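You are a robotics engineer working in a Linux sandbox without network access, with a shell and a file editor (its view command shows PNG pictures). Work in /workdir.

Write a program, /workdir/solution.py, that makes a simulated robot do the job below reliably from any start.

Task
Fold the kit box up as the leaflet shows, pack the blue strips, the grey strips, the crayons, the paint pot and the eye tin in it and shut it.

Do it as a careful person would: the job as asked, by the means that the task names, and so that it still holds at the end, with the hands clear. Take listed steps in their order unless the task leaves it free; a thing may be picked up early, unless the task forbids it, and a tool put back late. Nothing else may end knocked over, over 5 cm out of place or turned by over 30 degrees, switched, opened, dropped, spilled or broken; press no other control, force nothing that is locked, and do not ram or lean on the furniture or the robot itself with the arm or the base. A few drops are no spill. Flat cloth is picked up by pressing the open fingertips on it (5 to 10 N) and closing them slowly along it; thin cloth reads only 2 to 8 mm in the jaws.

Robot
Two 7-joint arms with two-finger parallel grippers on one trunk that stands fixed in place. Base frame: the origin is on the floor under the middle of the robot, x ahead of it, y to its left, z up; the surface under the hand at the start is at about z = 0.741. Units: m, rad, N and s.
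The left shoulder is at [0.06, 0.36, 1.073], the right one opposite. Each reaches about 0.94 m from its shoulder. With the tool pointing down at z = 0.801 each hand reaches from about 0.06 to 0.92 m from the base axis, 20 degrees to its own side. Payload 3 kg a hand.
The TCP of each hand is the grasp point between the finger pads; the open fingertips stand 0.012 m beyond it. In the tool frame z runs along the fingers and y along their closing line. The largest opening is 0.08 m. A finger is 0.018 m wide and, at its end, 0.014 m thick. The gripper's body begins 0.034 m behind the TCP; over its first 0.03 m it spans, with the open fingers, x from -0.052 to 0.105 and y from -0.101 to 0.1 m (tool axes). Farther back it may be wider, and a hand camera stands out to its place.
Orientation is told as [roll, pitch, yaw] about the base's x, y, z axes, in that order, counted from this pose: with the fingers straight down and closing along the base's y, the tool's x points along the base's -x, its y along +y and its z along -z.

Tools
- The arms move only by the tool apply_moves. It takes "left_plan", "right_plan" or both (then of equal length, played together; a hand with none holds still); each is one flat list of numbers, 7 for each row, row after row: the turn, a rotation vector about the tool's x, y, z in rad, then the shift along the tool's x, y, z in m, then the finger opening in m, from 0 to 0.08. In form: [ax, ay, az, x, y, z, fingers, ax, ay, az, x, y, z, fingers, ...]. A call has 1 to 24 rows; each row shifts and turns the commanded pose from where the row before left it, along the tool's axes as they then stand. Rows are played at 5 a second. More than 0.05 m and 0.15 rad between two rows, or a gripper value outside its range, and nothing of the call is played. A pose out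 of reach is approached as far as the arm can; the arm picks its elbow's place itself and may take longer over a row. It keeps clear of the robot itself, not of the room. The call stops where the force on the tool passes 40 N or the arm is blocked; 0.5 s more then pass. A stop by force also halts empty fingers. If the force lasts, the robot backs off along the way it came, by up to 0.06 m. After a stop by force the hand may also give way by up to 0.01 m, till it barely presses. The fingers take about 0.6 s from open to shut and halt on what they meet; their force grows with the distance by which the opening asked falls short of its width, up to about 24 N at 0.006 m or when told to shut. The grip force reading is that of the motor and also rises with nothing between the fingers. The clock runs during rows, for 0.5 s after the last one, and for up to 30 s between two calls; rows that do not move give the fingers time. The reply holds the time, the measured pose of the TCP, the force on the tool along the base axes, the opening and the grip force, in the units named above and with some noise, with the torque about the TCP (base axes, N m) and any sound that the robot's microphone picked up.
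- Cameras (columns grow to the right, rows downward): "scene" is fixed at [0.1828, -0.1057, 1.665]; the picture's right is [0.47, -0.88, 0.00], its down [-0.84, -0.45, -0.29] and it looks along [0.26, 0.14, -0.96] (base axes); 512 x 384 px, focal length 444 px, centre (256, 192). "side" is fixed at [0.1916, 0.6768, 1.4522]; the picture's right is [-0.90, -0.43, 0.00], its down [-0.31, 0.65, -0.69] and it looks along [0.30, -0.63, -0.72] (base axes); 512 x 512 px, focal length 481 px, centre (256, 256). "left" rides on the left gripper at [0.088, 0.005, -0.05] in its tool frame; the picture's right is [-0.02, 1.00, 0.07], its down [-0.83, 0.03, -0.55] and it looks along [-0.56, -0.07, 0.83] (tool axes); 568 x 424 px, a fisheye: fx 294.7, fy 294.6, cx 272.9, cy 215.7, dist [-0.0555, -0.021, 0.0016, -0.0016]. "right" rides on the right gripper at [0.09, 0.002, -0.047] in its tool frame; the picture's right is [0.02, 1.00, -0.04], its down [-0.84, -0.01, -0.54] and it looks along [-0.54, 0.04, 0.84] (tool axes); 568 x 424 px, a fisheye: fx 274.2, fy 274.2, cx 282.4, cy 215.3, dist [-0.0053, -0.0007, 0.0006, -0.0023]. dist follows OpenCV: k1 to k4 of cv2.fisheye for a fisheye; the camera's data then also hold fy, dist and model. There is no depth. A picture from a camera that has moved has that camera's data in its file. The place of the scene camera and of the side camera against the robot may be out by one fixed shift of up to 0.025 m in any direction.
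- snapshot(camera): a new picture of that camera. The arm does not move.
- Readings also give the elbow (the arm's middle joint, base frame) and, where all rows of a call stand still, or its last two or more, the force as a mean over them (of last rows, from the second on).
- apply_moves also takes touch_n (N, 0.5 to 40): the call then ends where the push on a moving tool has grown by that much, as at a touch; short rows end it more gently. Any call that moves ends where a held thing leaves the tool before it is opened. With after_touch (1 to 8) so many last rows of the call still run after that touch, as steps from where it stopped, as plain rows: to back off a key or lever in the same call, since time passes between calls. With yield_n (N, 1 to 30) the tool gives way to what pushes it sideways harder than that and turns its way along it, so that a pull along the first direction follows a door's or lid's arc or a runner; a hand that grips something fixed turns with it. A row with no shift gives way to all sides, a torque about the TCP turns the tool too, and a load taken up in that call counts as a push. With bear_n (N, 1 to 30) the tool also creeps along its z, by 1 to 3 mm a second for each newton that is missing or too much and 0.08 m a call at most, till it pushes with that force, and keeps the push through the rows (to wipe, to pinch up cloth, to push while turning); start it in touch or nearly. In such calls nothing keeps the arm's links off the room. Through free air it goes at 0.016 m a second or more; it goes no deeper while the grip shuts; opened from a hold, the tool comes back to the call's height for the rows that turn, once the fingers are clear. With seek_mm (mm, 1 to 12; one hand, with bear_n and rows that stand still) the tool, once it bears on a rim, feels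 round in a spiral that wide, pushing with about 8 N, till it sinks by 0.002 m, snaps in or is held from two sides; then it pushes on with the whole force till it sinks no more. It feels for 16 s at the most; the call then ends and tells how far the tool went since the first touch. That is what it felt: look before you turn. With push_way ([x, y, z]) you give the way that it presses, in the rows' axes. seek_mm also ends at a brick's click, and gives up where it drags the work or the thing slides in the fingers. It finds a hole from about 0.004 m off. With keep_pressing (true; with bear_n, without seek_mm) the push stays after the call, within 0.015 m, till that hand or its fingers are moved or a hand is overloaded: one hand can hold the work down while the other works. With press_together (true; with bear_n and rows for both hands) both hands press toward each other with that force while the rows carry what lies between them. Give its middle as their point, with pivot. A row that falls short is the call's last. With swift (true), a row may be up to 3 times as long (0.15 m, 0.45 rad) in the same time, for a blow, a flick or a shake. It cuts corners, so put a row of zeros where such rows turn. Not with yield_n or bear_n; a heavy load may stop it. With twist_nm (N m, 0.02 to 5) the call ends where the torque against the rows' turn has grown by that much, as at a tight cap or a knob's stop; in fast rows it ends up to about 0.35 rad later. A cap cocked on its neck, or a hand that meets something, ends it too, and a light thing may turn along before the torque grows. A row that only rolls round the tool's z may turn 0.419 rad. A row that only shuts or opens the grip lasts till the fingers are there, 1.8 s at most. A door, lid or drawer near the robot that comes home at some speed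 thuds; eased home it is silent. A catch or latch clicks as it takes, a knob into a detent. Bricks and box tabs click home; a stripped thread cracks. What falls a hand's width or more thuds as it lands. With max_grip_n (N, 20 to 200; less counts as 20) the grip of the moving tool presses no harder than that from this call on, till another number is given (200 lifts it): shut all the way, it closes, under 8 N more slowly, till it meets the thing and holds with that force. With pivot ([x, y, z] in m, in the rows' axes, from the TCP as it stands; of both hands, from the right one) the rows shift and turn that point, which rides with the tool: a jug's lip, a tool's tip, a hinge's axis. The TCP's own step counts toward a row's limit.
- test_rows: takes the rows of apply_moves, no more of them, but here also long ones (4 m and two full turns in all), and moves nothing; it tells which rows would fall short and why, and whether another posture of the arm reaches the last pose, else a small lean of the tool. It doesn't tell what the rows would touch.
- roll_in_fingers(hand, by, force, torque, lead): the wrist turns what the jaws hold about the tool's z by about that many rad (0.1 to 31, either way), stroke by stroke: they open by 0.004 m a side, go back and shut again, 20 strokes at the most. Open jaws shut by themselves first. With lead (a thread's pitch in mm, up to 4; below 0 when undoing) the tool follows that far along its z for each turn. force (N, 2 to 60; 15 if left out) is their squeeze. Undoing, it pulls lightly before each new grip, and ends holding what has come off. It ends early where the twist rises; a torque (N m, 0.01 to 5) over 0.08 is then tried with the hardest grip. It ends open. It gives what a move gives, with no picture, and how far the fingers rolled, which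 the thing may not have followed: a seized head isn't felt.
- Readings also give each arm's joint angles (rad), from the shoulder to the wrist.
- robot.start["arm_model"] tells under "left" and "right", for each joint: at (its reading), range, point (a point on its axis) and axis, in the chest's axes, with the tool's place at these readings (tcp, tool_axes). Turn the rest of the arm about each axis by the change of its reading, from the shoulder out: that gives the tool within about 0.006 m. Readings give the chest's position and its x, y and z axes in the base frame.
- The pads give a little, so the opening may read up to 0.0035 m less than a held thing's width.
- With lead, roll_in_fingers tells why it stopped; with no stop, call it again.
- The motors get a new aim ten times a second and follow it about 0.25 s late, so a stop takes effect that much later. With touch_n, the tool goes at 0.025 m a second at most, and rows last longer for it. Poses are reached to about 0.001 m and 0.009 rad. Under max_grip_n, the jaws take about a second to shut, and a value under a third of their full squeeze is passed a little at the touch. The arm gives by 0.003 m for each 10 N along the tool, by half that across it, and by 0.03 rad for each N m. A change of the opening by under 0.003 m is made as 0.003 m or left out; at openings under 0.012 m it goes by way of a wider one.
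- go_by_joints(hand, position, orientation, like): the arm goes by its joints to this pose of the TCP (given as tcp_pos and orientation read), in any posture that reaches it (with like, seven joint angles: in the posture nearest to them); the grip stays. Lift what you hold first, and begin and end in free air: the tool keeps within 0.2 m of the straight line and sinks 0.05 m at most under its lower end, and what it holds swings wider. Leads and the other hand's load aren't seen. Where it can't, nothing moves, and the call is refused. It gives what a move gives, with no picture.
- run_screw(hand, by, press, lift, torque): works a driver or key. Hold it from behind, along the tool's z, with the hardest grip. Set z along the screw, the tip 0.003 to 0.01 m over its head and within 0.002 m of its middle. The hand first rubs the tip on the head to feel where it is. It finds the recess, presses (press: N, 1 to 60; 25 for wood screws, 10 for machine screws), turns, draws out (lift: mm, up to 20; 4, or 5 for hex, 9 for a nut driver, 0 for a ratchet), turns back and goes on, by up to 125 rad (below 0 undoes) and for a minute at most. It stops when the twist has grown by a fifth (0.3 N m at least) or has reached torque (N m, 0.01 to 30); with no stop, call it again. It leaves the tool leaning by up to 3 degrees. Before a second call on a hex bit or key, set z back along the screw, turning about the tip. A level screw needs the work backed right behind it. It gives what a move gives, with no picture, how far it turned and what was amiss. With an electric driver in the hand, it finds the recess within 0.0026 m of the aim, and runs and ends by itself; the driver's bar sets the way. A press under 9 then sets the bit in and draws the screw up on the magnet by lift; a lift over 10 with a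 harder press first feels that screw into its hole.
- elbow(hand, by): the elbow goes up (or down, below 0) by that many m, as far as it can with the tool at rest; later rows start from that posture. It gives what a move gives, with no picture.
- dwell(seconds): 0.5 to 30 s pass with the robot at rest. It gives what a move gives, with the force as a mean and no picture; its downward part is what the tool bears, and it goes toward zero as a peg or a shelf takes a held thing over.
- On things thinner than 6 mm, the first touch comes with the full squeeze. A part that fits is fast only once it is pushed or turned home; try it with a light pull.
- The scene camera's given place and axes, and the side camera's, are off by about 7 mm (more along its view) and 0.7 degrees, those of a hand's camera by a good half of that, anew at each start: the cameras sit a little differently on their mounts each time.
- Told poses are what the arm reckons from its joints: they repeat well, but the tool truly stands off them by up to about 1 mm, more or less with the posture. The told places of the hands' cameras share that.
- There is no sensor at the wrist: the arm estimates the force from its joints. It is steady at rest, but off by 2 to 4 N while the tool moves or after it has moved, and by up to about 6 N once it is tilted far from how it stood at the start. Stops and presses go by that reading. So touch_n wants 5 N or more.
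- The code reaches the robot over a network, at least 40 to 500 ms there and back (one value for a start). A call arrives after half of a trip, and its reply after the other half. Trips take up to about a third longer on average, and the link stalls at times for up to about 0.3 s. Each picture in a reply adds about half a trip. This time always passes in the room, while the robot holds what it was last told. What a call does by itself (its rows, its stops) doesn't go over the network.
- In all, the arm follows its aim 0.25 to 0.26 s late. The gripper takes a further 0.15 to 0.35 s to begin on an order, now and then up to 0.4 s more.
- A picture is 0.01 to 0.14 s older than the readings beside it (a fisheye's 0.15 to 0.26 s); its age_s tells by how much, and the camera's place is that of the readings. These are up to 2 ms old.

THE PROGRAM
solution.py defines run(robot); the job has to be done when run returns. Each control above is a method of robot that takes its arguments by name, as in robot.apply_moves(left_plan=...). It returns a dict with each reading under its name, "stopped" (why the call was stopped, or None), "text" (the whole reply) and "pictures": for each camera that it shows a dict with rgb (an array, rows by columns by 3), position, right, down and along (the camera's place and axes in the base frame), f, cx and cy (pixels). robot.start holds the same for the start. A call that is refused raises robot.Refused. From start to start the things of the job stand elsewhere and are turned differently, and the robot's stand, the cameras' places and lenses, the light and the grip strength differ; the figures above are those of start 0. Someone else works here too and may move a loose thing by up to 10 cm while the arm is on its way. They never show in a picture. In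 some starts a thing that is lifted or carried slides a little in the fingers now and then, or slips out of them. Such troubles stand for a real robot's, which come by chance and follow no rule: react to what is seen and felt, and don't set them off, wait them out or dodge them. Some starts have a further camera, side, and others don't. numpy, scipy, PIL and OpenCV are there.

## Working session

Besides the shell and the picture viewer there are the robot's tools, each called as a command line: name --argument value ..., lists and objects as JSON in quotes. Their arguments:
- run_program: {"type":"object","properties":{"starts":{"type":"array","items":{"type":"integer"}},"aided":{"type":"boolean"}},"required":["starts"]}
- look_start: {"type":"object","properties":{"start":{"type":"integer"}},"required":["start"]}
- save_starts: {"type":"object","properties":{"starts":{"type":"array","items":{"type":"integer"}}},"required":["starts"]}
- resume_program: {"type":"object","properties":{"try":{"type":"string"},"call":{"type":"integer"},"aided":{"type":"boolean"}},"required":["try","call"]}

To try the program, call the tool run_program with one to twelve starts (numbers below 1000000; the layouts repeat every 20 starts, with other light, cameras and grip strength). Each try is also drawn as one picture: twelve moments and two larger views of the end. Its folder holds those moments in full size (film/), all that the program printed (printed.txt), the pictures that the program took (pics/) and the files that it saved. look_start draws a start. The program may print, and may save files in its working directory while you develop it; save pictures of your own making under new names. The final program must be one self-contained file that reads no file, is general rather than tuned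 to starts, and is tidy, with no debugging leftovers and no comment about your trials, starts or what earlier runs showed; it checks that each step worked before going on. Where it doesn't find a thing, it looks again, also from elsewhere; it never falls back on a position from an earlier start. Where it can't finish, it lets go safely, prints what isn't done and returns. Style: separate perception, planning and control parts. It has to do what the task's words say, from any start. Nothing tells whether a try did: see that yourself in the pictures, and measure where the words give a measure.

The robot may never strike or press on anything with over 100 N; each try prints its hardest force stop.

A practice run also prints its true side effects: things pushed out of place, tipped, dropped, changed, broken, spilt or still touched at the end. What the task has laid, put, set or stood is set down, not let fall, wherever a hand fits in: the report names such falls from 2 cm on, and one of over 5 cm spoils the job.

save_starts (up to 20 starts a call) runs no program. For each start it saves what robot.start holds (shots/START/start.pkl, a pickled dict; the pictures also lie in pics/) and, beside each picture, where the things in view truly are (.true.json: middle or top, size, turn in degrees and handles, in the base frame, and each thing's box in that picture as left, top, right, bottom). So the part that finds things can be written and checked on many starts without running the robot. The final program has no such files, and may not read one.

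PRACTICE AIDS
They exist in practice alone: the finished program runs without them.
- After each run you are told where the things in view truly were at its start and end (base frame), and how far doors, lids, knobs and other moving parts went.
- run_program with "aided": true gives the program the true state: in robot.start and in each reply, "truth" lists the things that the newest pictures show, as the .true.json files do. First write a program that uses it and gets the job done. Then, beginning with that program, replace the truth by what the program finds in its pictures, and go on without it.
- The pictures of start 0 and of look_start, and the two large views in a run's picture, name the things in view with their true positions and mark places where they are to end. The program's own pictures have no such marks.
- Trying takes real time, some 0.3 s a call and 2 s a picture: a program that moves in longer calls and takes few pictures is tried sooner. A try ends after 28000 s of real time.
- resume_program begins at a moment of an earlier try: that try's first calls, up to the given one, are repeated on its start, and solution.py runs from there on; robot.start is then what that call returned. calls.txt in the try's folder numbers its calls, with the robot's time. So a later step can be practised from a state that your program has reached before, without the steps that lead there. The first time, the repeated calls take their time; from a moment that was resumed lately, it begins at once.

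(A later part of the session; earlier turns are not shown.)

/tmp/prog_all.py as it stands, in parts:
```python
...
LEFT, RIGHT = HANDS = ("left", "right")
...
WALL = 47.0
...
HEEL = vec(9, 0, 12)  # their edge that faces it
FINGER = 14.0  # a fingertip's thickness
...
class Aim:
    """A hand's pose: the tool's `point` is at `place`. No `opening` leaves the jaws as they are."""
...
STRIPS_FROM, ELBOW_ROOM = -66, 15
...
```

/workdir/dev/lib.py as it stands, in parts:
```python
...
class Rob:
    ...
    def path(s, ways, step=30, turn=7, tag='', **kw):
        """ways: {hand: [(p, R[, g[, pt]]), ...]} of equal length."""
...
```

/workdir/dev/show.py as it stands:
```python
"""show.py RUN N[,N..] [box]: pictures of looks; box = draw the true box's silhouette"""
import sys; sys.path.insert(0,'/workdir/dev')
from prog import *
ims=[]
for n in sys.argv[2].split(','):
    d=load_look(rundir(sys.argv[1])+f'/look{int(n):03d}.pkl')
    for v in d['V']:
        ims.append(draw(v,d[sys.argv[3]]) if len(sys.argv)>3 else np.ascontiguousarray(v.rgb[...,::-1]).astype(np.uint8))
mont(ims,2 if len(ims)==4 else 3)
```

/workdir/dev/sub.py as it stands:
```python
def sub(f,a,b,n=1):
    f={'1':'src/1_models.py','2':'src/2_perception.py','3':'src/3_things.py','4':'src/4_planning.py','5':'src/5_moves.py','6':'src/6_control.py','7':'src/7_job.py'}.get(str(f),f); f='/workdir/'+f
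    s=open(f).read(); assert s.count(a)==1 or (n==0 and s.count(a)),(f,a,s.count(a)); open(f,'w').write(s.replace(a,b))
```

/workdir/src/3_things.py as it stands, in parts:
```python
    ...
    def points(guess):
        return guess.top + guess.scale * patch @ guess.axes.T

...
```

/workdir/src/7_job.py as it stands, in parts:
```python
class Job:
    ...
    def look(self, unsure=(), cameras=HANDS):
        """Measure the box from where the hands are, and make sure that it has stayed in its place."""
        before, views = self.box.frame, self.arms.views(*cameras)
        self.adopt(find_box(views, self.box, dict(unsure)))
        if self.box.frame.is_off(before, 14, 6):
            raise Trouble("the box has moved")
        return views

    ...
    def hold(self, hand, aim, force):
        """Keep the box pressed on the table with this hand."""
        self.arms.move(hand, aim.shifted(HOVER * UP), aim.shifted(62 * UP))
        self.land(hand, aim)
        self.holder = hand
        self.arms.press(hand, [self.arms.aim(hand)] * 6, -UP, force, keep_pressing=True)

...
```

```bash
cd /workdir && ./lg -1 | grep -vE "swing|take_places" | cut -c1-170
```

```text
055_start11
== 8 pack the grey strips call 365 t=760.0
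  THING#371 grey strips 0.97 [  84.8 -310.1   25. ] y86 tilt0 err[-0.2  0.1 -0.2] -1 L-1.5
  THING#371 crayons 0.88 [-113.4 -322.5   24.3] y78 tilt0 err[ 0.5 -0.3 -0.8] 0 L-0.4
  THING#371 paint pot 0.90 [ -46.3 -260.9   44.8] y67 tilt0 err[-0.1 -0.1  0.7] 0 L-0.5
  THING#371 eye tin 0.91 [ -45.8 -337.9   31.6] y104 tilt1 err[ 0.  -0.   0.5] -1 L-0.9
#372 pick<pack | r[84.5,-309.2,58.6] F[0,0,2] g69.0
  THING#374 grey strips 0.94 [  84.6 -309.1   25. ] y86 tilt0 err[-0.4  1.1 -0.2] -1 L-1.5
#375 pick<pack | r[84.8,-309.2,55.8] F[0,-2,2] g49.5
#376 lower<pick | r[84.9,-308.6,12.9] F[0,0,3] g41.5
#377 pick<pack | r[84.9,-308.8,12.9] F[0,-1,1] g27.5
  THING#379 grey strips 0.36 
#380 place<pack | r[84.9,-309.1,67.7] F[-2,-1,-1] g27.5 | grey[85,-310,72,86,0]
#381 place<pack | r[-4.4,1.7,69.3] F[0,0,1] g27.5 | grey[-4,0,73,90,0]
  FIT#383 [462.3 150.9 746.9] y-0.2 n119 0.86 err[-0.3 -0.9 -0.4] 0.2 
  FIT#383 [462.3 150.9 746.9] y-0.2 n119 0.86 err[-0.3 -0.9 -0.4] 0.2 
#384 place<pack | r[-5.6,2.4,68.5] F[1,-1,1] g27.5
#385 touch<place | r[-5.3,2.2,16.3] F[0,0,2] g27.5 | grey[-5,1,20,90,0]
#386 touch<place | r[-5.5,2.3,7.5] F[0,-1,2] g27.5 | grey[-6,1,11,90,0] | touch
#387 ease_off<place | r[-5.5,2.3,7.5] F[0,-1,2] g34.5 | box[-2, -1, 0] y-1 | blue[-63,1,11,87,0]
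#388 place<pack | r[-5.6,2.0,60.0] F[-1,0,1] g34.5
  FIT#393 [460.8 150.6 746.9] y-0.7 n131 0.48 err[-0.8 -0.6 -0.4] -0.3 
  FIT#393 [460.6 150.5 746.9] y-0.4 n132 0.48 err[-0.6 -0.5 -0.4] -0.6 
  THING#393 grey strips 0.97 [-4.7  1.7 19.1] y90 tilt0 err[ 0.9  0.2 -1. ] -0 L-1.5
== 9 pack the crayons call 393 t=802.4
  THING#399 crayons 0.84 [-110.3 -322.6   24.6] y78 tilt0 err[ 0.8 -0.2 -0.5] 0 L-0.4
  THING#399 paint pot 0.91 [ -43.7 -260.6   44.3] y67 tilt0 err[-0.1  0.2  0.1] 0 L-0.4
  THING#399 eye tin 0.93 [ -42.9 -337.8   31.1] y104 tilt1 err[ 0.1  0.1 -0. ] -1 L-0.8
#400 pick<pack | r[-111.8,-322.2,58.0] F[0,1,2] g69.0
  THING#402 crayons 0.70 [-110.6 -322.4   24.6] y79 tilt0 err[ 0.6 -0.  -0.5] 1 L-0.4
#403 pick<pack | r[-111.7,-322.1,55.8] F[0,0,3] g56.1
#404 lower<pick | r[-112.0,-322.3,12.4] F[1,-1,2] g56.1
#405 pick<pack | r[-111.9,-322.3,12.4] F[1,-1,2] g43.5
  THING#407 crayons 0.77 [-112.1 -321.9   24.6] y79 tilt0 err[ 0.1  0.4 -0.5] -0 L-0.4
#408 place<pack | r[-112.2,-322.1,68.0] F[0,-1,-1] g43.5 | crayons[-112,-321,72,78,0]
#409 place<pack | r[-25.2,-23.1,67.5] F[0,-1,1] g43.5 | crayons[-25,-23,71,179,0]
#411 views<views | ffe=90
  FIT#411 [461.2 151.5 746.9] y-0.5 n107 0.73 err[-1.2 -1.5 -0.4] -0.5 
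  FIT#411 [461.2 151.5 746.9] y-0.5 n108 0.74 err[-1.2 -1.6 -0.4] -0.5 
  THING#411 crayons 0.66 [-25.2 -24.8  79.8] y179 tilt0 err[ 0.7 -0.1 -0.3] 0 L-0.4
#412 place<pack | r[-26.0,-22.9,68.2] F[0,-1,0] g43.5
#413 touch<place | r[-25.7,-23.0,34.8] F[0,0,0] g43.5 | crayons[-26,-23,38,180,0]
#414 touch<place | r[-25.0,-22.9,24.5] F[-1,0,2] g43.5 | crayons[-26,-23,28,180,0] | touch
#415 ease_off<place | r[-25.3,-22.5,24.6] F[0,-1,2] g50.5
#416 place<pack | r[-25.7,-22.7,59.7] F[-1,0,0] g50.5
  FIT#421 [460.5 150.8 746.9] y-1.0 n127 0.47 err[-0.5 -0.8 -0.4] 0.0 
  FIT#421 [460.4 150.6 746.9] y-0.7 n125 0.46 err[-0.4 -0.6 -0.4] -0.3 
  THING#421 crayons 0.72 [-26.2 -19.4  31.7] y179 tilt0 err[-1.   2.5 -5.5] -0 L-0.4
== 10 pack the paint pot call 421 t=851.8
  THING#427 paint pot 0.90 [ -42.  -261.1   44.4] y67 tilt0 err[0.1 0.1 0.3] -0 L-0.3
  THING#427 eye tin 0.94 [ -40.8 -338.1   31.2] y104 tilt1 err[0.3 0.  0.1] -1 L-0.7
#428 pick<pack | r[-41.7,-261.5,57.0] F[0,0,2] g69.9
  THING#430 paint pot 0.87 [ -42.5 -260.9   44.4] y68 tilt0 err[-0.5  0.3  0.3] 1 L-0.3
#431 pick<pack | r[-42.4,-260.9,56.7] F[0,1,3] g53.9
#432 lower<pick | r[-42.1,-260.6,26.4] F[-1,-1,1] g50.0
#433 pick<pack | r[-42.0,-260.8,26.4] F[-1,-1,1] g36.0
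  THING#435 paint pot 0.79 [ -42.5 -261.    44.4] y68 tilt0 err[-0.5  0.2  0.3] 1 L-0.3
#436 place<pack | r[-42.3,-261.0,78.2] F[-2,-1,-1] g36.0 | paint[-42,-261,78,68,0]
#437 place<pack | r[46.6,20.2,79.0] F[0,-1,1] g36.0 | paint[46,20,79,138,0]
  FIT#439 [460.5 150.7 746.9] y1.4 n100 0.56 err[-0.6 -0.7 -0.4] -2.4 
  FIT#439 [460.7 150.7 746.9] y1.4 n103 0.57 err[-0.7 -0.7 -0.4] -2.4 
  THING#439 paint pot 0.79 [46.7 17.4 96.9] y137 tilt0 err[ 0.  -0.7 -0.2] 0 L-0.3
#440 place<pack | r[46.5,20.4,78.7] F[0,-2,1] g36.0
#441 touch<place | r[46.4,20.4,27.2] F[-1,0,1] g36.0 | paint[46,20,27,137,0]
#442 touch<place | r[46.6,20.4,21.3] F[1,0,3] g36.0 | paint[47,20,21,137,0] | touch
#443 ease_off<place | r[46.5,20.4,21.3] F[1,0,2] g43.0
#444 place<pack | r[46.7,20.1,59.6] F[0,0,0] g43.0
  FIT#449 [460.8 150.8 746.9] y-0.8 n130 0.48 err[-0.7 -0.8 -0.4] -0.2 
  FIT#449 [460.6 150.6 746.9] y-0.5 n127 0.47 err[-0.6 -0.6 -0.4] -0.5 
  THING#449 paint pot 0.90 [46.2 21.6 39.8] y138 tilt0 err[ 0.  -0.2  0.6] 0 L-0.3
== 11 pack the eye tin call 449 t=891.9
  THING#455 eye tin 0.92 [ -42.7 -337.9   31. ] y104 tilt1 err[ 0.2  0.  -0.2] -1 L-0.8
#456 pick<pack | r[-43.1,-338.1,57.9] F[-1,0,0] g69.0
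  THING#458 eye tin 0.91 [ -43.2 -337.2   31. ] y104 tilt1 err[-0.3  0.7 -0.2] -1 L-0.8
#459 pick<pack | r[-43.1,-337.4,55.7] F[0,-1,2] g60.0
#460 lower<pick | r[-43.1,-337.2,15.7] F[0,-1,2] g60.0
#461 pick<pack | r[-43.2,-337.3,15.7] F[0,-1,2] g46.1
  THING#463 eye tin 0.82 [ -44.  -337.3   31. ] y104 tilt1 err[-0.1  0.7 -0.2] 0 L-0.8
#464 place<pack | r[-42.9,-337.7,69.6] F[0,-1,0] g46.1 | eye[-43,-338,73,104,0]
#465 place<pack | r[-28.1,32.1,68.0] F[0,-2,1] g46.1 | eye[-29,31,72,84,1]
  FIT#467 [460.4 152.7 746.9] y-0.6 n98 0.89 err[-0.4 -2.7 -0.4] -0.4 
  FIT#467 [460.4 152.7 746.9] y-0.5 n102 0.93 err[-0.4 -2.7 -0.4] -0.5 
  THING#467 eye tin 0.72 [-28.1  30.3  83.4] y84 tilt0 err[-0.4  1.3 -0.8] 0 L-0.8
#468 place<pack | r[-28.0,31.5,68.9] F[0,-1,1] g46.1
#469 touch<place | r[-28.4,31.5,35.4] F[0,-1,2] g46.1 | eye[-29,31,39,85,0]
#470 touch<place | r[-27.8,31.7,27.5] F[-1,0,2] g46.1 | eye[-29,31,31,85,0] | touch
#471 ease_off<place | r[-27.8,31.7,27.5] F[-1,0,2] g53.0
#472 place<pack | r[-28.4,31.8,59.8] F[0,0,0] g53.0
  FIT#477 [460.7 150.8 746.9] y-0.7 n127 0.47 err[-0.6 -0.8 -0.4] -0.3 
  FIT#477 [460.6 150.8 746.9] y-0.7 n127 0.47 err[-0.6 -0.8 -0.4] -0.3 
  THING#477 eye tin 0.90 [-28.5  34.   42. ] y84 tilt0 err[ 0.5  1.1 -1.1] -0 L-0.8
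== 12 shut the lid call 477 t=939.4
  FIT#482 [460.7 151.  746.9] y-0.8 n126 0.46 err[-0.7 -1.  -0.4] -0.2 
  FIT#482 [460.6 151.  746.9] y-0.6 n161 0.65 err[-0.6 -1.  -0.4] -0.4 BW=45~1.7(43) l=-1~2.8(0)
#483 hold<lower_lid | r[-0.3,-64.9,114.5] F[0,-1,1] g60.0
#484 lower<land | r[0.4,-65.8,60.9] F[0,-2,1] g60.0
#485 touch<land | r[0.7,-66.4,56.2] F[-1,-2,1] g60.0 | touch
#486 press<hold | r[0.7,-65.6,55.9] F[-1,-1,15] g60.2
  FIT#489 [460.2 150.1 746.9] y-0.4 n78 0.22 err[-0.2 -0.1 -0.4] -0.6 
  FIT#489 [460.1 150.  746.9] y-0.5 n76 0.21 err[-0.1  0.  -0.4] -0.5 
  SAY shut the lid: the box is not to be seen
#490 ease_off<release | r[0.3,-65.6,73.4] F[0,-1,-1] g60.0
#491 ease_off<back_off | r[0.3,-65.6,73.2] F[0,-1,-1] g66.0
#492 ease_off<back_off | r[-0.5,-188.2,219.3] F[0,0,0] g66.0
  FIT#497 [460.5 150.8 746.9] y-0.6 n160 0.66 err[-0.5 -0.8 -0.4] -0.4 
  FIT#497 [460.4 150.7 746.9] y-0.5 n158 0.65 err[-0.4 -0.7 -0.4] -0.5 BW=45~1.8(43) l=0~3.0(0)
#498 hold<lower_lid | r[0.0,-65.3,114.4] F[-2,0,0] g60.0
#499 lower<land | r[0.6,-65.7,60.8] F[-1,0,0] g60.0
#500 touch<land | r[0.2,-65.9,56.0] F[-1,-1,1] g60.0 | touch
#501 press<hold | r[0.3,-65.0,55.8] F[-3,-2,14] g60.0
  FIT#504 [460.5 149.8 746.9] y-0.3 n84 0.23 err[-0.5  0.2 -0.4] -0.7 
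  FIT#504 [460.3 149.6 746.9] y-0.3 n81 0.22 err[-0.3  0.4 -0.4] -0.7 
  SAY shut the lid: the box is not to be seen
#505 ease_off<release | r[0.4,-65.7,72.6] F[0,-1,-1] g60.0
#506 ease_off<back_off | r[0.3,-65.8,72.8] F[-1,-1,-1] g66.0
#507 ease_off<back_off | r[1.1,-189.5,218.8] F[-1,-1,0] g66.0
  FIT#512 [460.4 150.8 746.9] y-0.5 n164 0.67 err[-0.4 -0.8 -0.4] -0.5 
  FIT#512 [460.5 150.8 746.9] y-0.6 n162 0.66 err[-0.5 -0.8 -0.4] -0.4 BW=44~1.7(43) l=0~2.8(0)
#513 hold<lower_lid | r[-0.0,-66.7,114.8] F[-1,0,1] g60.0
#514 lower<land | r[1.0,-66.2,60.3] F[-1,0,1] g60.0
#515 touch<land | r[0.6,-65.7,56.3] F[-1,-1,2] g60.0 | touch
#516 press<hold | r[0.7,-65.2,56.0] F[-3,-1,15] g60.2
  FIT#519 [460.6 149.7 746.9] y-0.3 n85 0.23 err[-0.6  0.3 -0.4] -0.7 
  FIT#519 [460.5 149.5 746.9] y-0.2 n89 0.24 err[-0.5  0.5 -0.4] -0.8 
  FIT#519 [460.5 149.7 746.9] y-0.3 n89 0.24 err[-0.5  0.3 -0.4] -0.7 
  FIT#519 [460.5 149.5 746.9] y-0.2 n88 0.24 err[-0.5  0.5 -0.4] -0.8 
  SAY shut the lid: the box is not to be seen
#520 ease_off<release | r[0.7,-65.5,73.1] F[0,-1,0] g60.0
#521 ease_off<back_off | r[0.8,-65.5,73.0] F[0,-1,0] g66.0
#522 ease_off<back_off | r[0.5,-187.1,219.9] F[-1,-1,-1] g66.0
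  FIT#527 [460.4 151.  746.9] y-0.6 n168 0.68 err[ 0.6 -1.  -0.4] -0.4 
  FIT#527 [460.4 151.  746.9] y-0.7 n168 0.68 err[ 0.6 -1.  -0.4] -0.3 BW=44~1.5(43) l=0~2.6(0)
#528 hold<lower_lid | r[-0.6,-65.7,115.5] F[0,0,1] g60.0
#529 lower<land | r[-0.1,-65.5,60.6] F[0,-2,0] g60.0
#530 touch<land | r[-0.2,-65.6,56.3] F[-1,-1,1] g60.0 | touch
#531 press<hold | r[-0.2,-65.0,55.9] F[-2,-1,16] g59.8
  FIT#534 [460.2 149.9 746.9] y-0.5 n102 0.28 err[ 0.8  0.1 -0.4] -0.5 
  FIT#534 [460.1 149.6 746.9] y-0.6 n99 0.27 err[ 0.9  0.4 -0.4] -0.4 
  FIT#534 [460.2 149.9 746.9] y-0.5 n101 0.28 err[ 0.8  0.1 -0.4] -0.5 
  FIT#534 [460.1 149.6 746.9] y-0.6 n100 0.27 err[ 0.9  0.4 -0.4] -0.4 
  SAY shut the lid: the box is not to be seen
#535 ease_off<release | r[0.2,-65.6,74.0] F[-2,-1,0] g60.0
#536 ease_off<back_off | r[0.1,-65.7,74.0] F[-1,-1,0] g66.0
#537 ease_off<back_off | r[-1.3,-187.9,219.9] F[0,-1,-1] g66.0
  FIT#542 [460.6 150.7 746.9] y-0.7 n163 0.66 err[ 0.4 -0.7 -0.4] -0.3 
  FIT#542 [460.5 150.6 746.9] y-0.7 n159 0.65 err[ 0.5 -0.6 -0.4] -0.3 BW=44~1.6(43) l=0~2.8(0)
FAILED could not shut the lid
== end 542 1043.0 {'WT': 83, 't': 64, 'IW': 96, 'FW': 89, 'fs': 89, 'ns': 89, 'fbe': 87, 'nbe': 88, 'BW': 43, 'fw': 92, 'nw': 92, 'ffe': 90}
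```

```bash
cd /workdir && python3 dev/show.py 055 383,393,477,439,489 box
```

```text
(no output)
```

View /tmp/a.png

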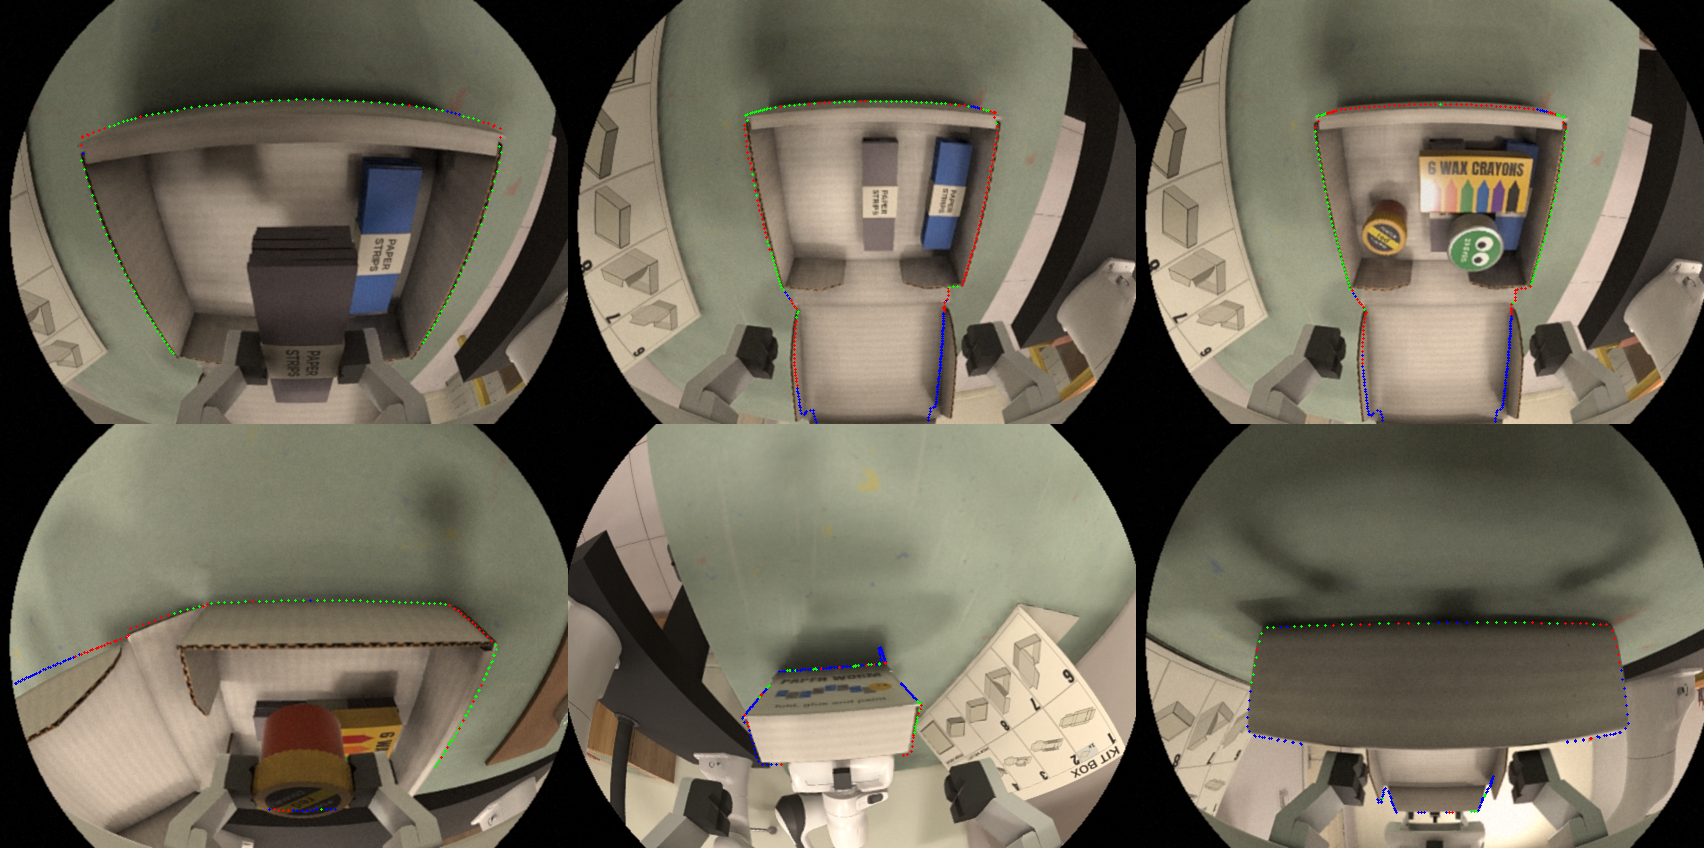

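```bash
cd /workdir && python3 - <<'E'
import sys; sys.path.insert(0,'dev')
from sub import sub
sub(2,'''    for margin in (0.6, 3, 6):''','''    rays, heights = points - eye, points[:, 2] - box.frame.origin[2]
    free &= heights * np.hypot(*rays.T[:2]) < -BACKDROP * rays[:, 2]
    for margin in (0.6, 3, 6):''')
sub(2,'points[free] + margin * normals[free] - eye)','rays[free] + margin * normals[free])')
sub(2,'''MOUNT_DOUBT =''','''BACKDROP = 300  # how far the table is trusted to reach behind the box
MOUNT_DOUBT =''')
sub(2,'"""Points where the box\'s outline should show, their','"""Points where the box\'s outline should show against the table, their')
sub(5,'STRIPS_FROM, ELBOW_ROOM = -66, 15','STRIPS_FROM, STRIPS_APART, ELBOW_ROOM = -66, 24, 18')
sub(5,'strip_width + FINGER + 5 + width / 2','strip_width + STRIPS_APART + width / 2')
sub(5,'strip_width + 10, 32','strip_width + STRIPS_APART / 2, 32')
sub(7,'''    job.hold(RIGHT, Aim((0, -72.5, WALL), leant, 60, HEEL), 16)
    job.look()
''','''    job.hold(RIGHT, Aim((0, -72.5, WALL), leant, 60, HEEL), 16)
''')
E
./mk 055 12
```

```text
resume 055_start11 call 477 shut the lid
```

resume_program --try "055_start11" --call 477 --aided true

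```text
start 11: the program ran to its end; ended at 1078 s after 59 calls; force stops 0; side effects: none; picture: runs/056_start11/film.png
truly, at the start (base frame, m): kit box middle [0.522, 0.119, 0.748], turned -11.0 degrees; blue strips middle [0.477, -0.178, 0.763], turned 111.0 degrees; kit box inside top [0.523, 0.12, 0.749], turned -11.0 degrees; grey strips middle [0.546, -0.16, 0.763], turned 87.0 degrees; crayons middle [0.347, -0.171, 0.763], turned 78.0 degrees; paint pot middle [0.415, -0.11, 0.773], turned 67.0 degrees; eye tin middle [0.415, -0.187, 0.766], turned 105.0 degrees; box leaflet middle [0.775, 0.121, 0.879], turned -102.0 degrees; kit box right back ear middle [0.644, 0.197, 0.748], turned to 0.0 degrees (shut 90.0, open 0.0); kit box right side middle [0.626, 0.099, 0.748], turned to 0.0 degrees (shut 90.0, open 0.0); kit box back wall middle [0.541, 0.217, 0.748], turned to -0.0 degrees (shut 90.0, open 0.0); kit box right lid wing middle [0.652, 0.296, 0.748], turned to 0.0 degrees (shut 90.0, open 0.0); kit box lid middle [0.558, 0.311, 0.748], turned to 0.0 degrees (shut 90.0, open 0.0); kit box right front ear middle [0.607, -0.001, 0.748], turned to -0.0 degrees (shut 90.0, open 0.0); kit box front wall middle [0.504, 0.02, 0.748], turned to -0.0 degrees (shut 90.0, open 0.0); kit box left back ear middle [0.437, 0.236, 0.748], turned to 0.0 degrees (shut 90.0, open 0.0)
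truly, at the end (base frame, m): kit box middle [0.46, 0.147, 0.748], turned 0.0 degrees; blue strips middle [0.399, 0.148, 0.758], turned 88.0 degrees; kit box inside top [0.46, 0.149, 0.749], turned 0.0 degrees; kit box wall top middle [0.461, 0.074, 0.795], turned to 82.8 degrees (shut 90.0, open 0.0); kit box front wall middle [0.461, 0.071, 0.772], turned to 89.4 degrees (shut 90.0, open 0.0); kit box lid flap middle [0.461, 0.082, 0.78], turned to 88.0 degrees (shut 90.0, open 0.0); kit box inner wall middle [0.461, 0.078, 0.773], turned to 96.2 degrees (shut 90.0, open 0.0); kit box back wall middle [0.46, 0.225, 0.772], turned to 87.2 degrees (shut 90.0, open 0.0); kit box right back ear middle [0.516, 0.221, 0.772], turned to 89.4 degrees (shut 90.0, open 0.0); kit box left back ear middle [0.405, 0.221, 0.772], turned to 89.4 degrees (shut 90.0, open 0.0); kit box lid middle [0.46, 0.155, 0.797], turned to 91.3 degrees (shut 90.0, open 0.0); kit box right lid wing middle [0.537, 0.151, 0.779], turned to 91.1 degrees (shut 90.0, open 0.0); kit box right side middle [0.542, 0.148, 0.772], turned to 89.2 degrees (shut 90.0, open 0.0); kit box left lid wing middle [0.383, 0.151, 0.779], turned to 87.6 degrees (shut 90.0, open 0.0); kit box left side middle [0.379, 0.147, 0.772], turned to 89.1 degrees (shut 90.0, open 0.0); packing board middle [0.444, -0.17, 0.751], turned -95.0 degrees
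truly, parts that move: kit box right back ear turns from 90 (shut) to 0 (open) degrees: 0 at the start, 0 to 90.1 on the way, 89.4 at the end; kit box right side turns from 90 (shut) to 0 (open) degrees: 0 at the start, 0 to 89.2 on the way, 89.2 at the end; kit box back wall turns from 90 (shut) to 0 (open) degrees: -0 at the start, -0 to 90.6 on the way, 87.2 at the end; kit box right lid wing turns from 90 (shut) to 0 (open) degrees: 0 at the start, 0 to 91.9 on the way, 91.1 at the end; kit box lid turns from 90 (shut) to 0 (open) degrees: 0 at the start, 0 to 91.3 on the way, 91.3 at the end; kit box right front ear turns from 90 (shut) to 0 (open) degrees: -0 at the start, -0 to -0 on the way, -0 at the end; kit box front wall turns from 90 (shut) to 0 (open) degrees: -0 at the start, -0 to 90.6 on the way, 89.4 at the end; kit box left back ear turns from 90 (shut) to 0 (open) degrees: 0 at the start, 0 to 90.1 on the way, 89.4 at the end
```

```bash
cd /workdir && ./lg -1 | grep -vE "swing|take_places" | cut -c1-170 | head -70
```

```text
056_start11
== 12 shut the lid call 477 t=939.4
  FIT#482 [460.8 150.9 746.9] y-0.6 n132 0.56 err[-0.8 -0.9 -0.4] -0.4 
  FIT#482 [460.8 150.9 746.9] y-0.5 n155 0.72 err[-0.8 -0.9 -0.4] -0.5 BW=44~1.8(43) l=2~4.2
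#483 hold<lower_lid | r[-0.2,-65.3,114.3] F[0,-1,0] g60.0
#484 lower<land | r[-0.2,-65.8,60.7] F[-1,-1,2] g60.0
#485 touch<land | r[0.6,-66.0,56.1] F[-1,-2,1] g60.0 | touch
#486 press<hold | r[0.4,-65.0,55.7] F[-2,-2,17] g60.0
#487 lower_lid<shut | l[17.5,229.3,66.7] F[-4,0,3] g66.0 | fw=92 nw=92
#488 lower_lid<shut | l[17.7,79.2,78.0] F[-3,1,2] g66.0 | BW=90 fbe=90 l=6 nbe=90
#489 lower_lid<shut | l[18.3,59.1,76.3] F[-3,4,1] g66.0 | l=36
#490 ease_off<release | r[0.3,-67.1,72.9] F[-1,0,0] g60.0 | l=28 | box[-1, -8, 0] y-0 | blue[-63,-6,11,88,0] | grey[-6,-6,11,90,0] | crayons[-26,-29,28,180,0] | paint[45,
#491 lower_lid<shut | r[0.1,-86.3,35.5] F[-2,-7,0] g60.0 | l=36 | box[-1, -2, 0] y1 | blue[-63,0,11,88,0] | grey[-6,1,11,91,0] | crayons[-26,-22,28,180,0] | paint[46,21,2
#492 lower_lid<shut | l[18.4,13.6,73.2] F[1,0,1] g66.0 | l=69 | box[0, 0, 0] y1
#493 lower_lid<shut | l[-22.2,49.9,54.4] F[-3,-1,4] g66.1 | box[-2, 0, 0] y1 | crayons[-27,-19,28,181,0]
#494 lower_lid<shut | r[-15.3,-112.5,101.2] F[0,-1,0] g60.0
#495 shut | r[-14.2,-66.5,66.7] F[-1,-4,1] g60.0 | BW=87 l=74 t=106
#496 shut | l[-22.5,50.8,52.7] F[0,2,2] g66.0 | r[-14.6,-66.5,60.8] F[0,-4,1] g60.0 | l=77
#497 shut | l[-22.5,50.6,50.5] F[-2,4,3] g66.0 | l=82
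#498 shut | l[-22.4,49.7,51.4] F[0,0,6] g66.0 | r[-15.4,-74.7,61.5] F[-1,-1,0] g60.0 | t=92
#499 shut | l[-21.7,49.5,53.1] F[-11,4,27] g66.3 | r[-15.5,-106.6,71.0] F[-1,0,-1] g60.0
#500 shut | l[-21.6,49.3,53.1] F[-11,3,27] g66.3 | r[-15.5,-106.6,70.9] F[-1,0,-1] g60.0
#501 shut | l[-21.5,49.1,53.1] F[-11,3,27] g66.3 | r[-14.7,-107.2,71.0] F[-1,-1,0] g60.0 | t=94
  SAY shut the lid: a hand did not get to where it was sent
#502 ease_off<back_off | l[-21.4,48.5,53.0] F[-3,0,6] g72.4 | box[-1, -3, 0] y1 | blue[-63,-3,11,89,0]
#503 ease_off<back_off | l[-21.5,70.3,138.9] F[0,-1,-1] g72.4 | BW=67 l=57 nbe=88 t=64 | eye[-28,29,31,86,0]
#504 ease_off<back_off | r[-14.6,-107.1,70.7] F[0,-1,0] g66.0
#505 ease_off<back_off | r[-14.5,-156.2,145.3] F[0,-1,0] g66.0 | fbe=88
  FIT#510 [460.2 147.8 746.9] y-0.0 n122 0.58 err[-0.2  0.2 -0.4] 0.0 
  FIT#510 [460.1 147.7 746.9] y0.0 n122 0.74 err[-0.1  0.3 -0.4] -0.0 BW=80~3.4(67) l=3~6.6(47)
#511 hold<lower_lid | r[1.3,-66.4,114.7] F[-1,-1,0] g60.2
#512 lower<land | r[-0.5,-65.5,60.6] F[-1,0,0] g60.2 | BW=51
#513 touch<land | r[-0.1,-65.9,56.1] F[-1,-1,1] g60.2 | touch
#514 press<hold | r[0.3,-64.6,55.9] F[-2,-1,16] g60.2
#515 lower_lid<shut | l[17.8,229.1,67.4] F[-6,0,1] g66.0
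#516 lower_lid<shut | l[18.4,78.9,77.3] F[-2,1,2] g66.0 | BW=67 l=54
#517 lower_lid<shut | l[17.8,57.7,75.7] F[-4,1,2] g66.0 | BW=78 l=60
#518 ease_off<release | r[-0.5,-65.2,72.8] F[-1,0,-1] g60.2
#519 lower_lid<shut | r[-0.2,-85.6,35.5] F[0,-3,0] g60.2
#520 lower_lid<shut | l[18.1,14.6,72.7] F[-2,0,3] g66.1 | BW=90 fbe=90 l=70
#521 lower_lid<shut | l[-22.0,50.9,54.1] F[-4,-2,4] g66.1 | BW=88 l=73 nbe=89
#522 lower_lid<shut | r[-14.8,-112.8,101.1] F[-2,-1,-1] g60.2
#523 shut | r[-14.7,-67.0,67.0] F[-2,-5,0] g60.2 | t=103
#524 shut | l[-22.5,51.3,53.5] F[-1,3,2] g66.1 | r[-14.9,-66.9,61.5] F[-1,-4,2] g60.2 | BW=86 l=77
#525 shut | l[-22.2,50.2,51.1] F[-2,4,2] g66.1 | l=82 t=107
#526 shut | l[-22.0,49.1,49.8] F[0,0,2] g66.0 | r[-15.0,-74.9,60.6] F[-1,-1,0] g60.2 | l=84 t=92
#527 shut | l[-21.7,49.2,47.5] F[-1,-2,3] g66.1 | r[-14.7,-107.3,71.2] F[0,0,0] g60.2 | l=88 nw=88 t=90
#528 shut | l[-22.4,50.1,45.9] F[-3,0,0] g66.0 | l=91 t=88
#530 shift<shut | l[-22.1,53.6,104.0] F[-2,-1,-1] g66.0
  FIT#536 [460.4 147.5 746.9] y0.4 n256 0.65 err[-0.4 -0.5 -0.4] -0.4 
  FIT#536 [460.4 147.6 746.9] y0.4 n268 0.66 err[-0.4 -0.6 -0.4] -0.4 BW=89~0.8(87) l=89~0.9(91)
== end 536 1077.3 {'WT': 83, 't': 88, 'IW': 96, 'FW': 89, 'fs': 89, 'ns': 89, 'fbe': 89, 'nbe': 89, 'BW': 87, 'l': 91, 'fw': 91, 'nw': 88}
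```

View /workdir/runs/056_start11/film.png

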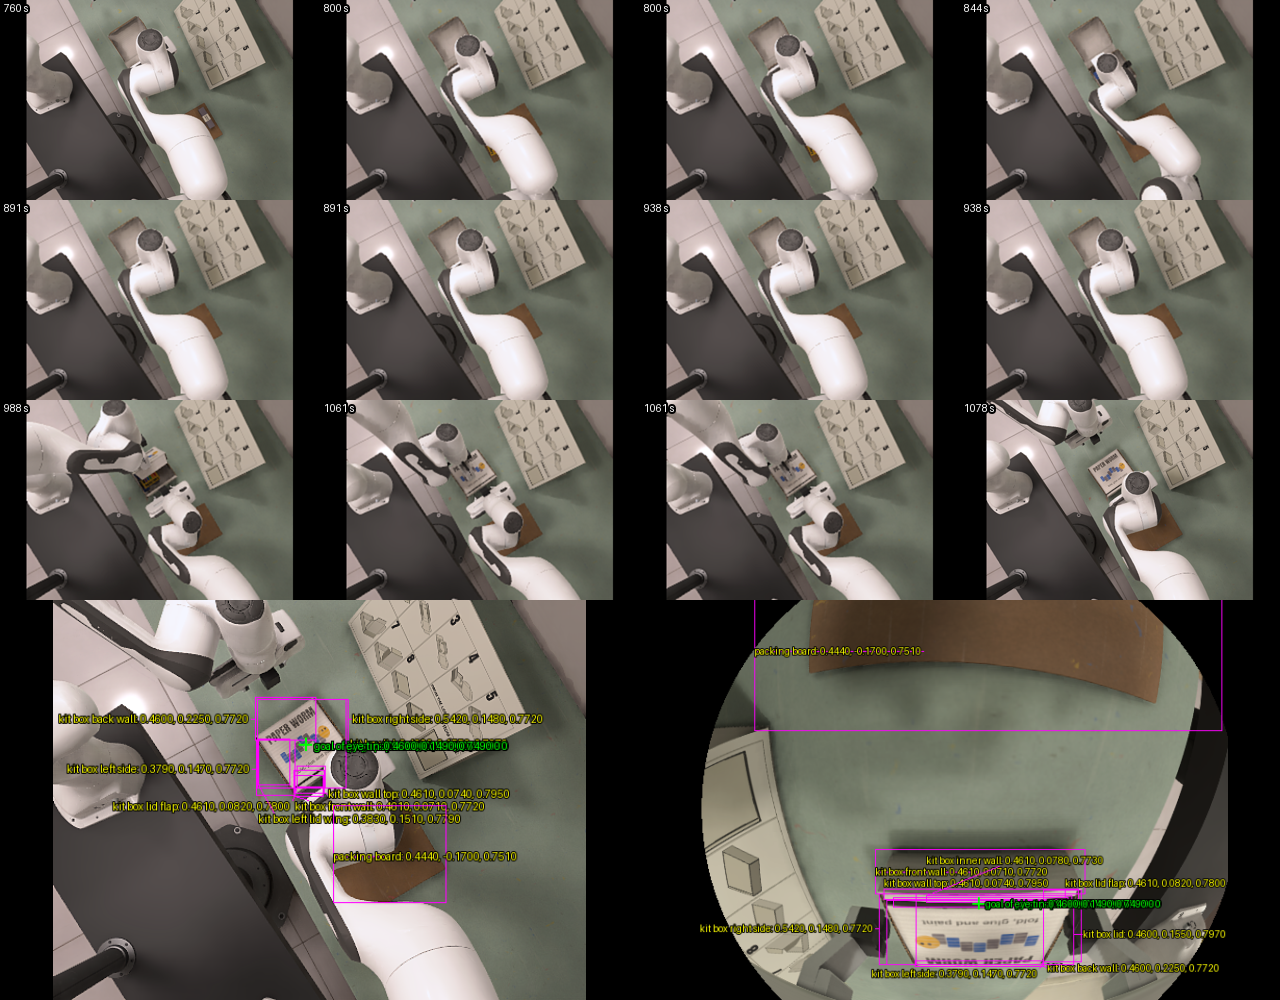

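```bash
cd /workdir && ./mk
```

```text
(no output)
```

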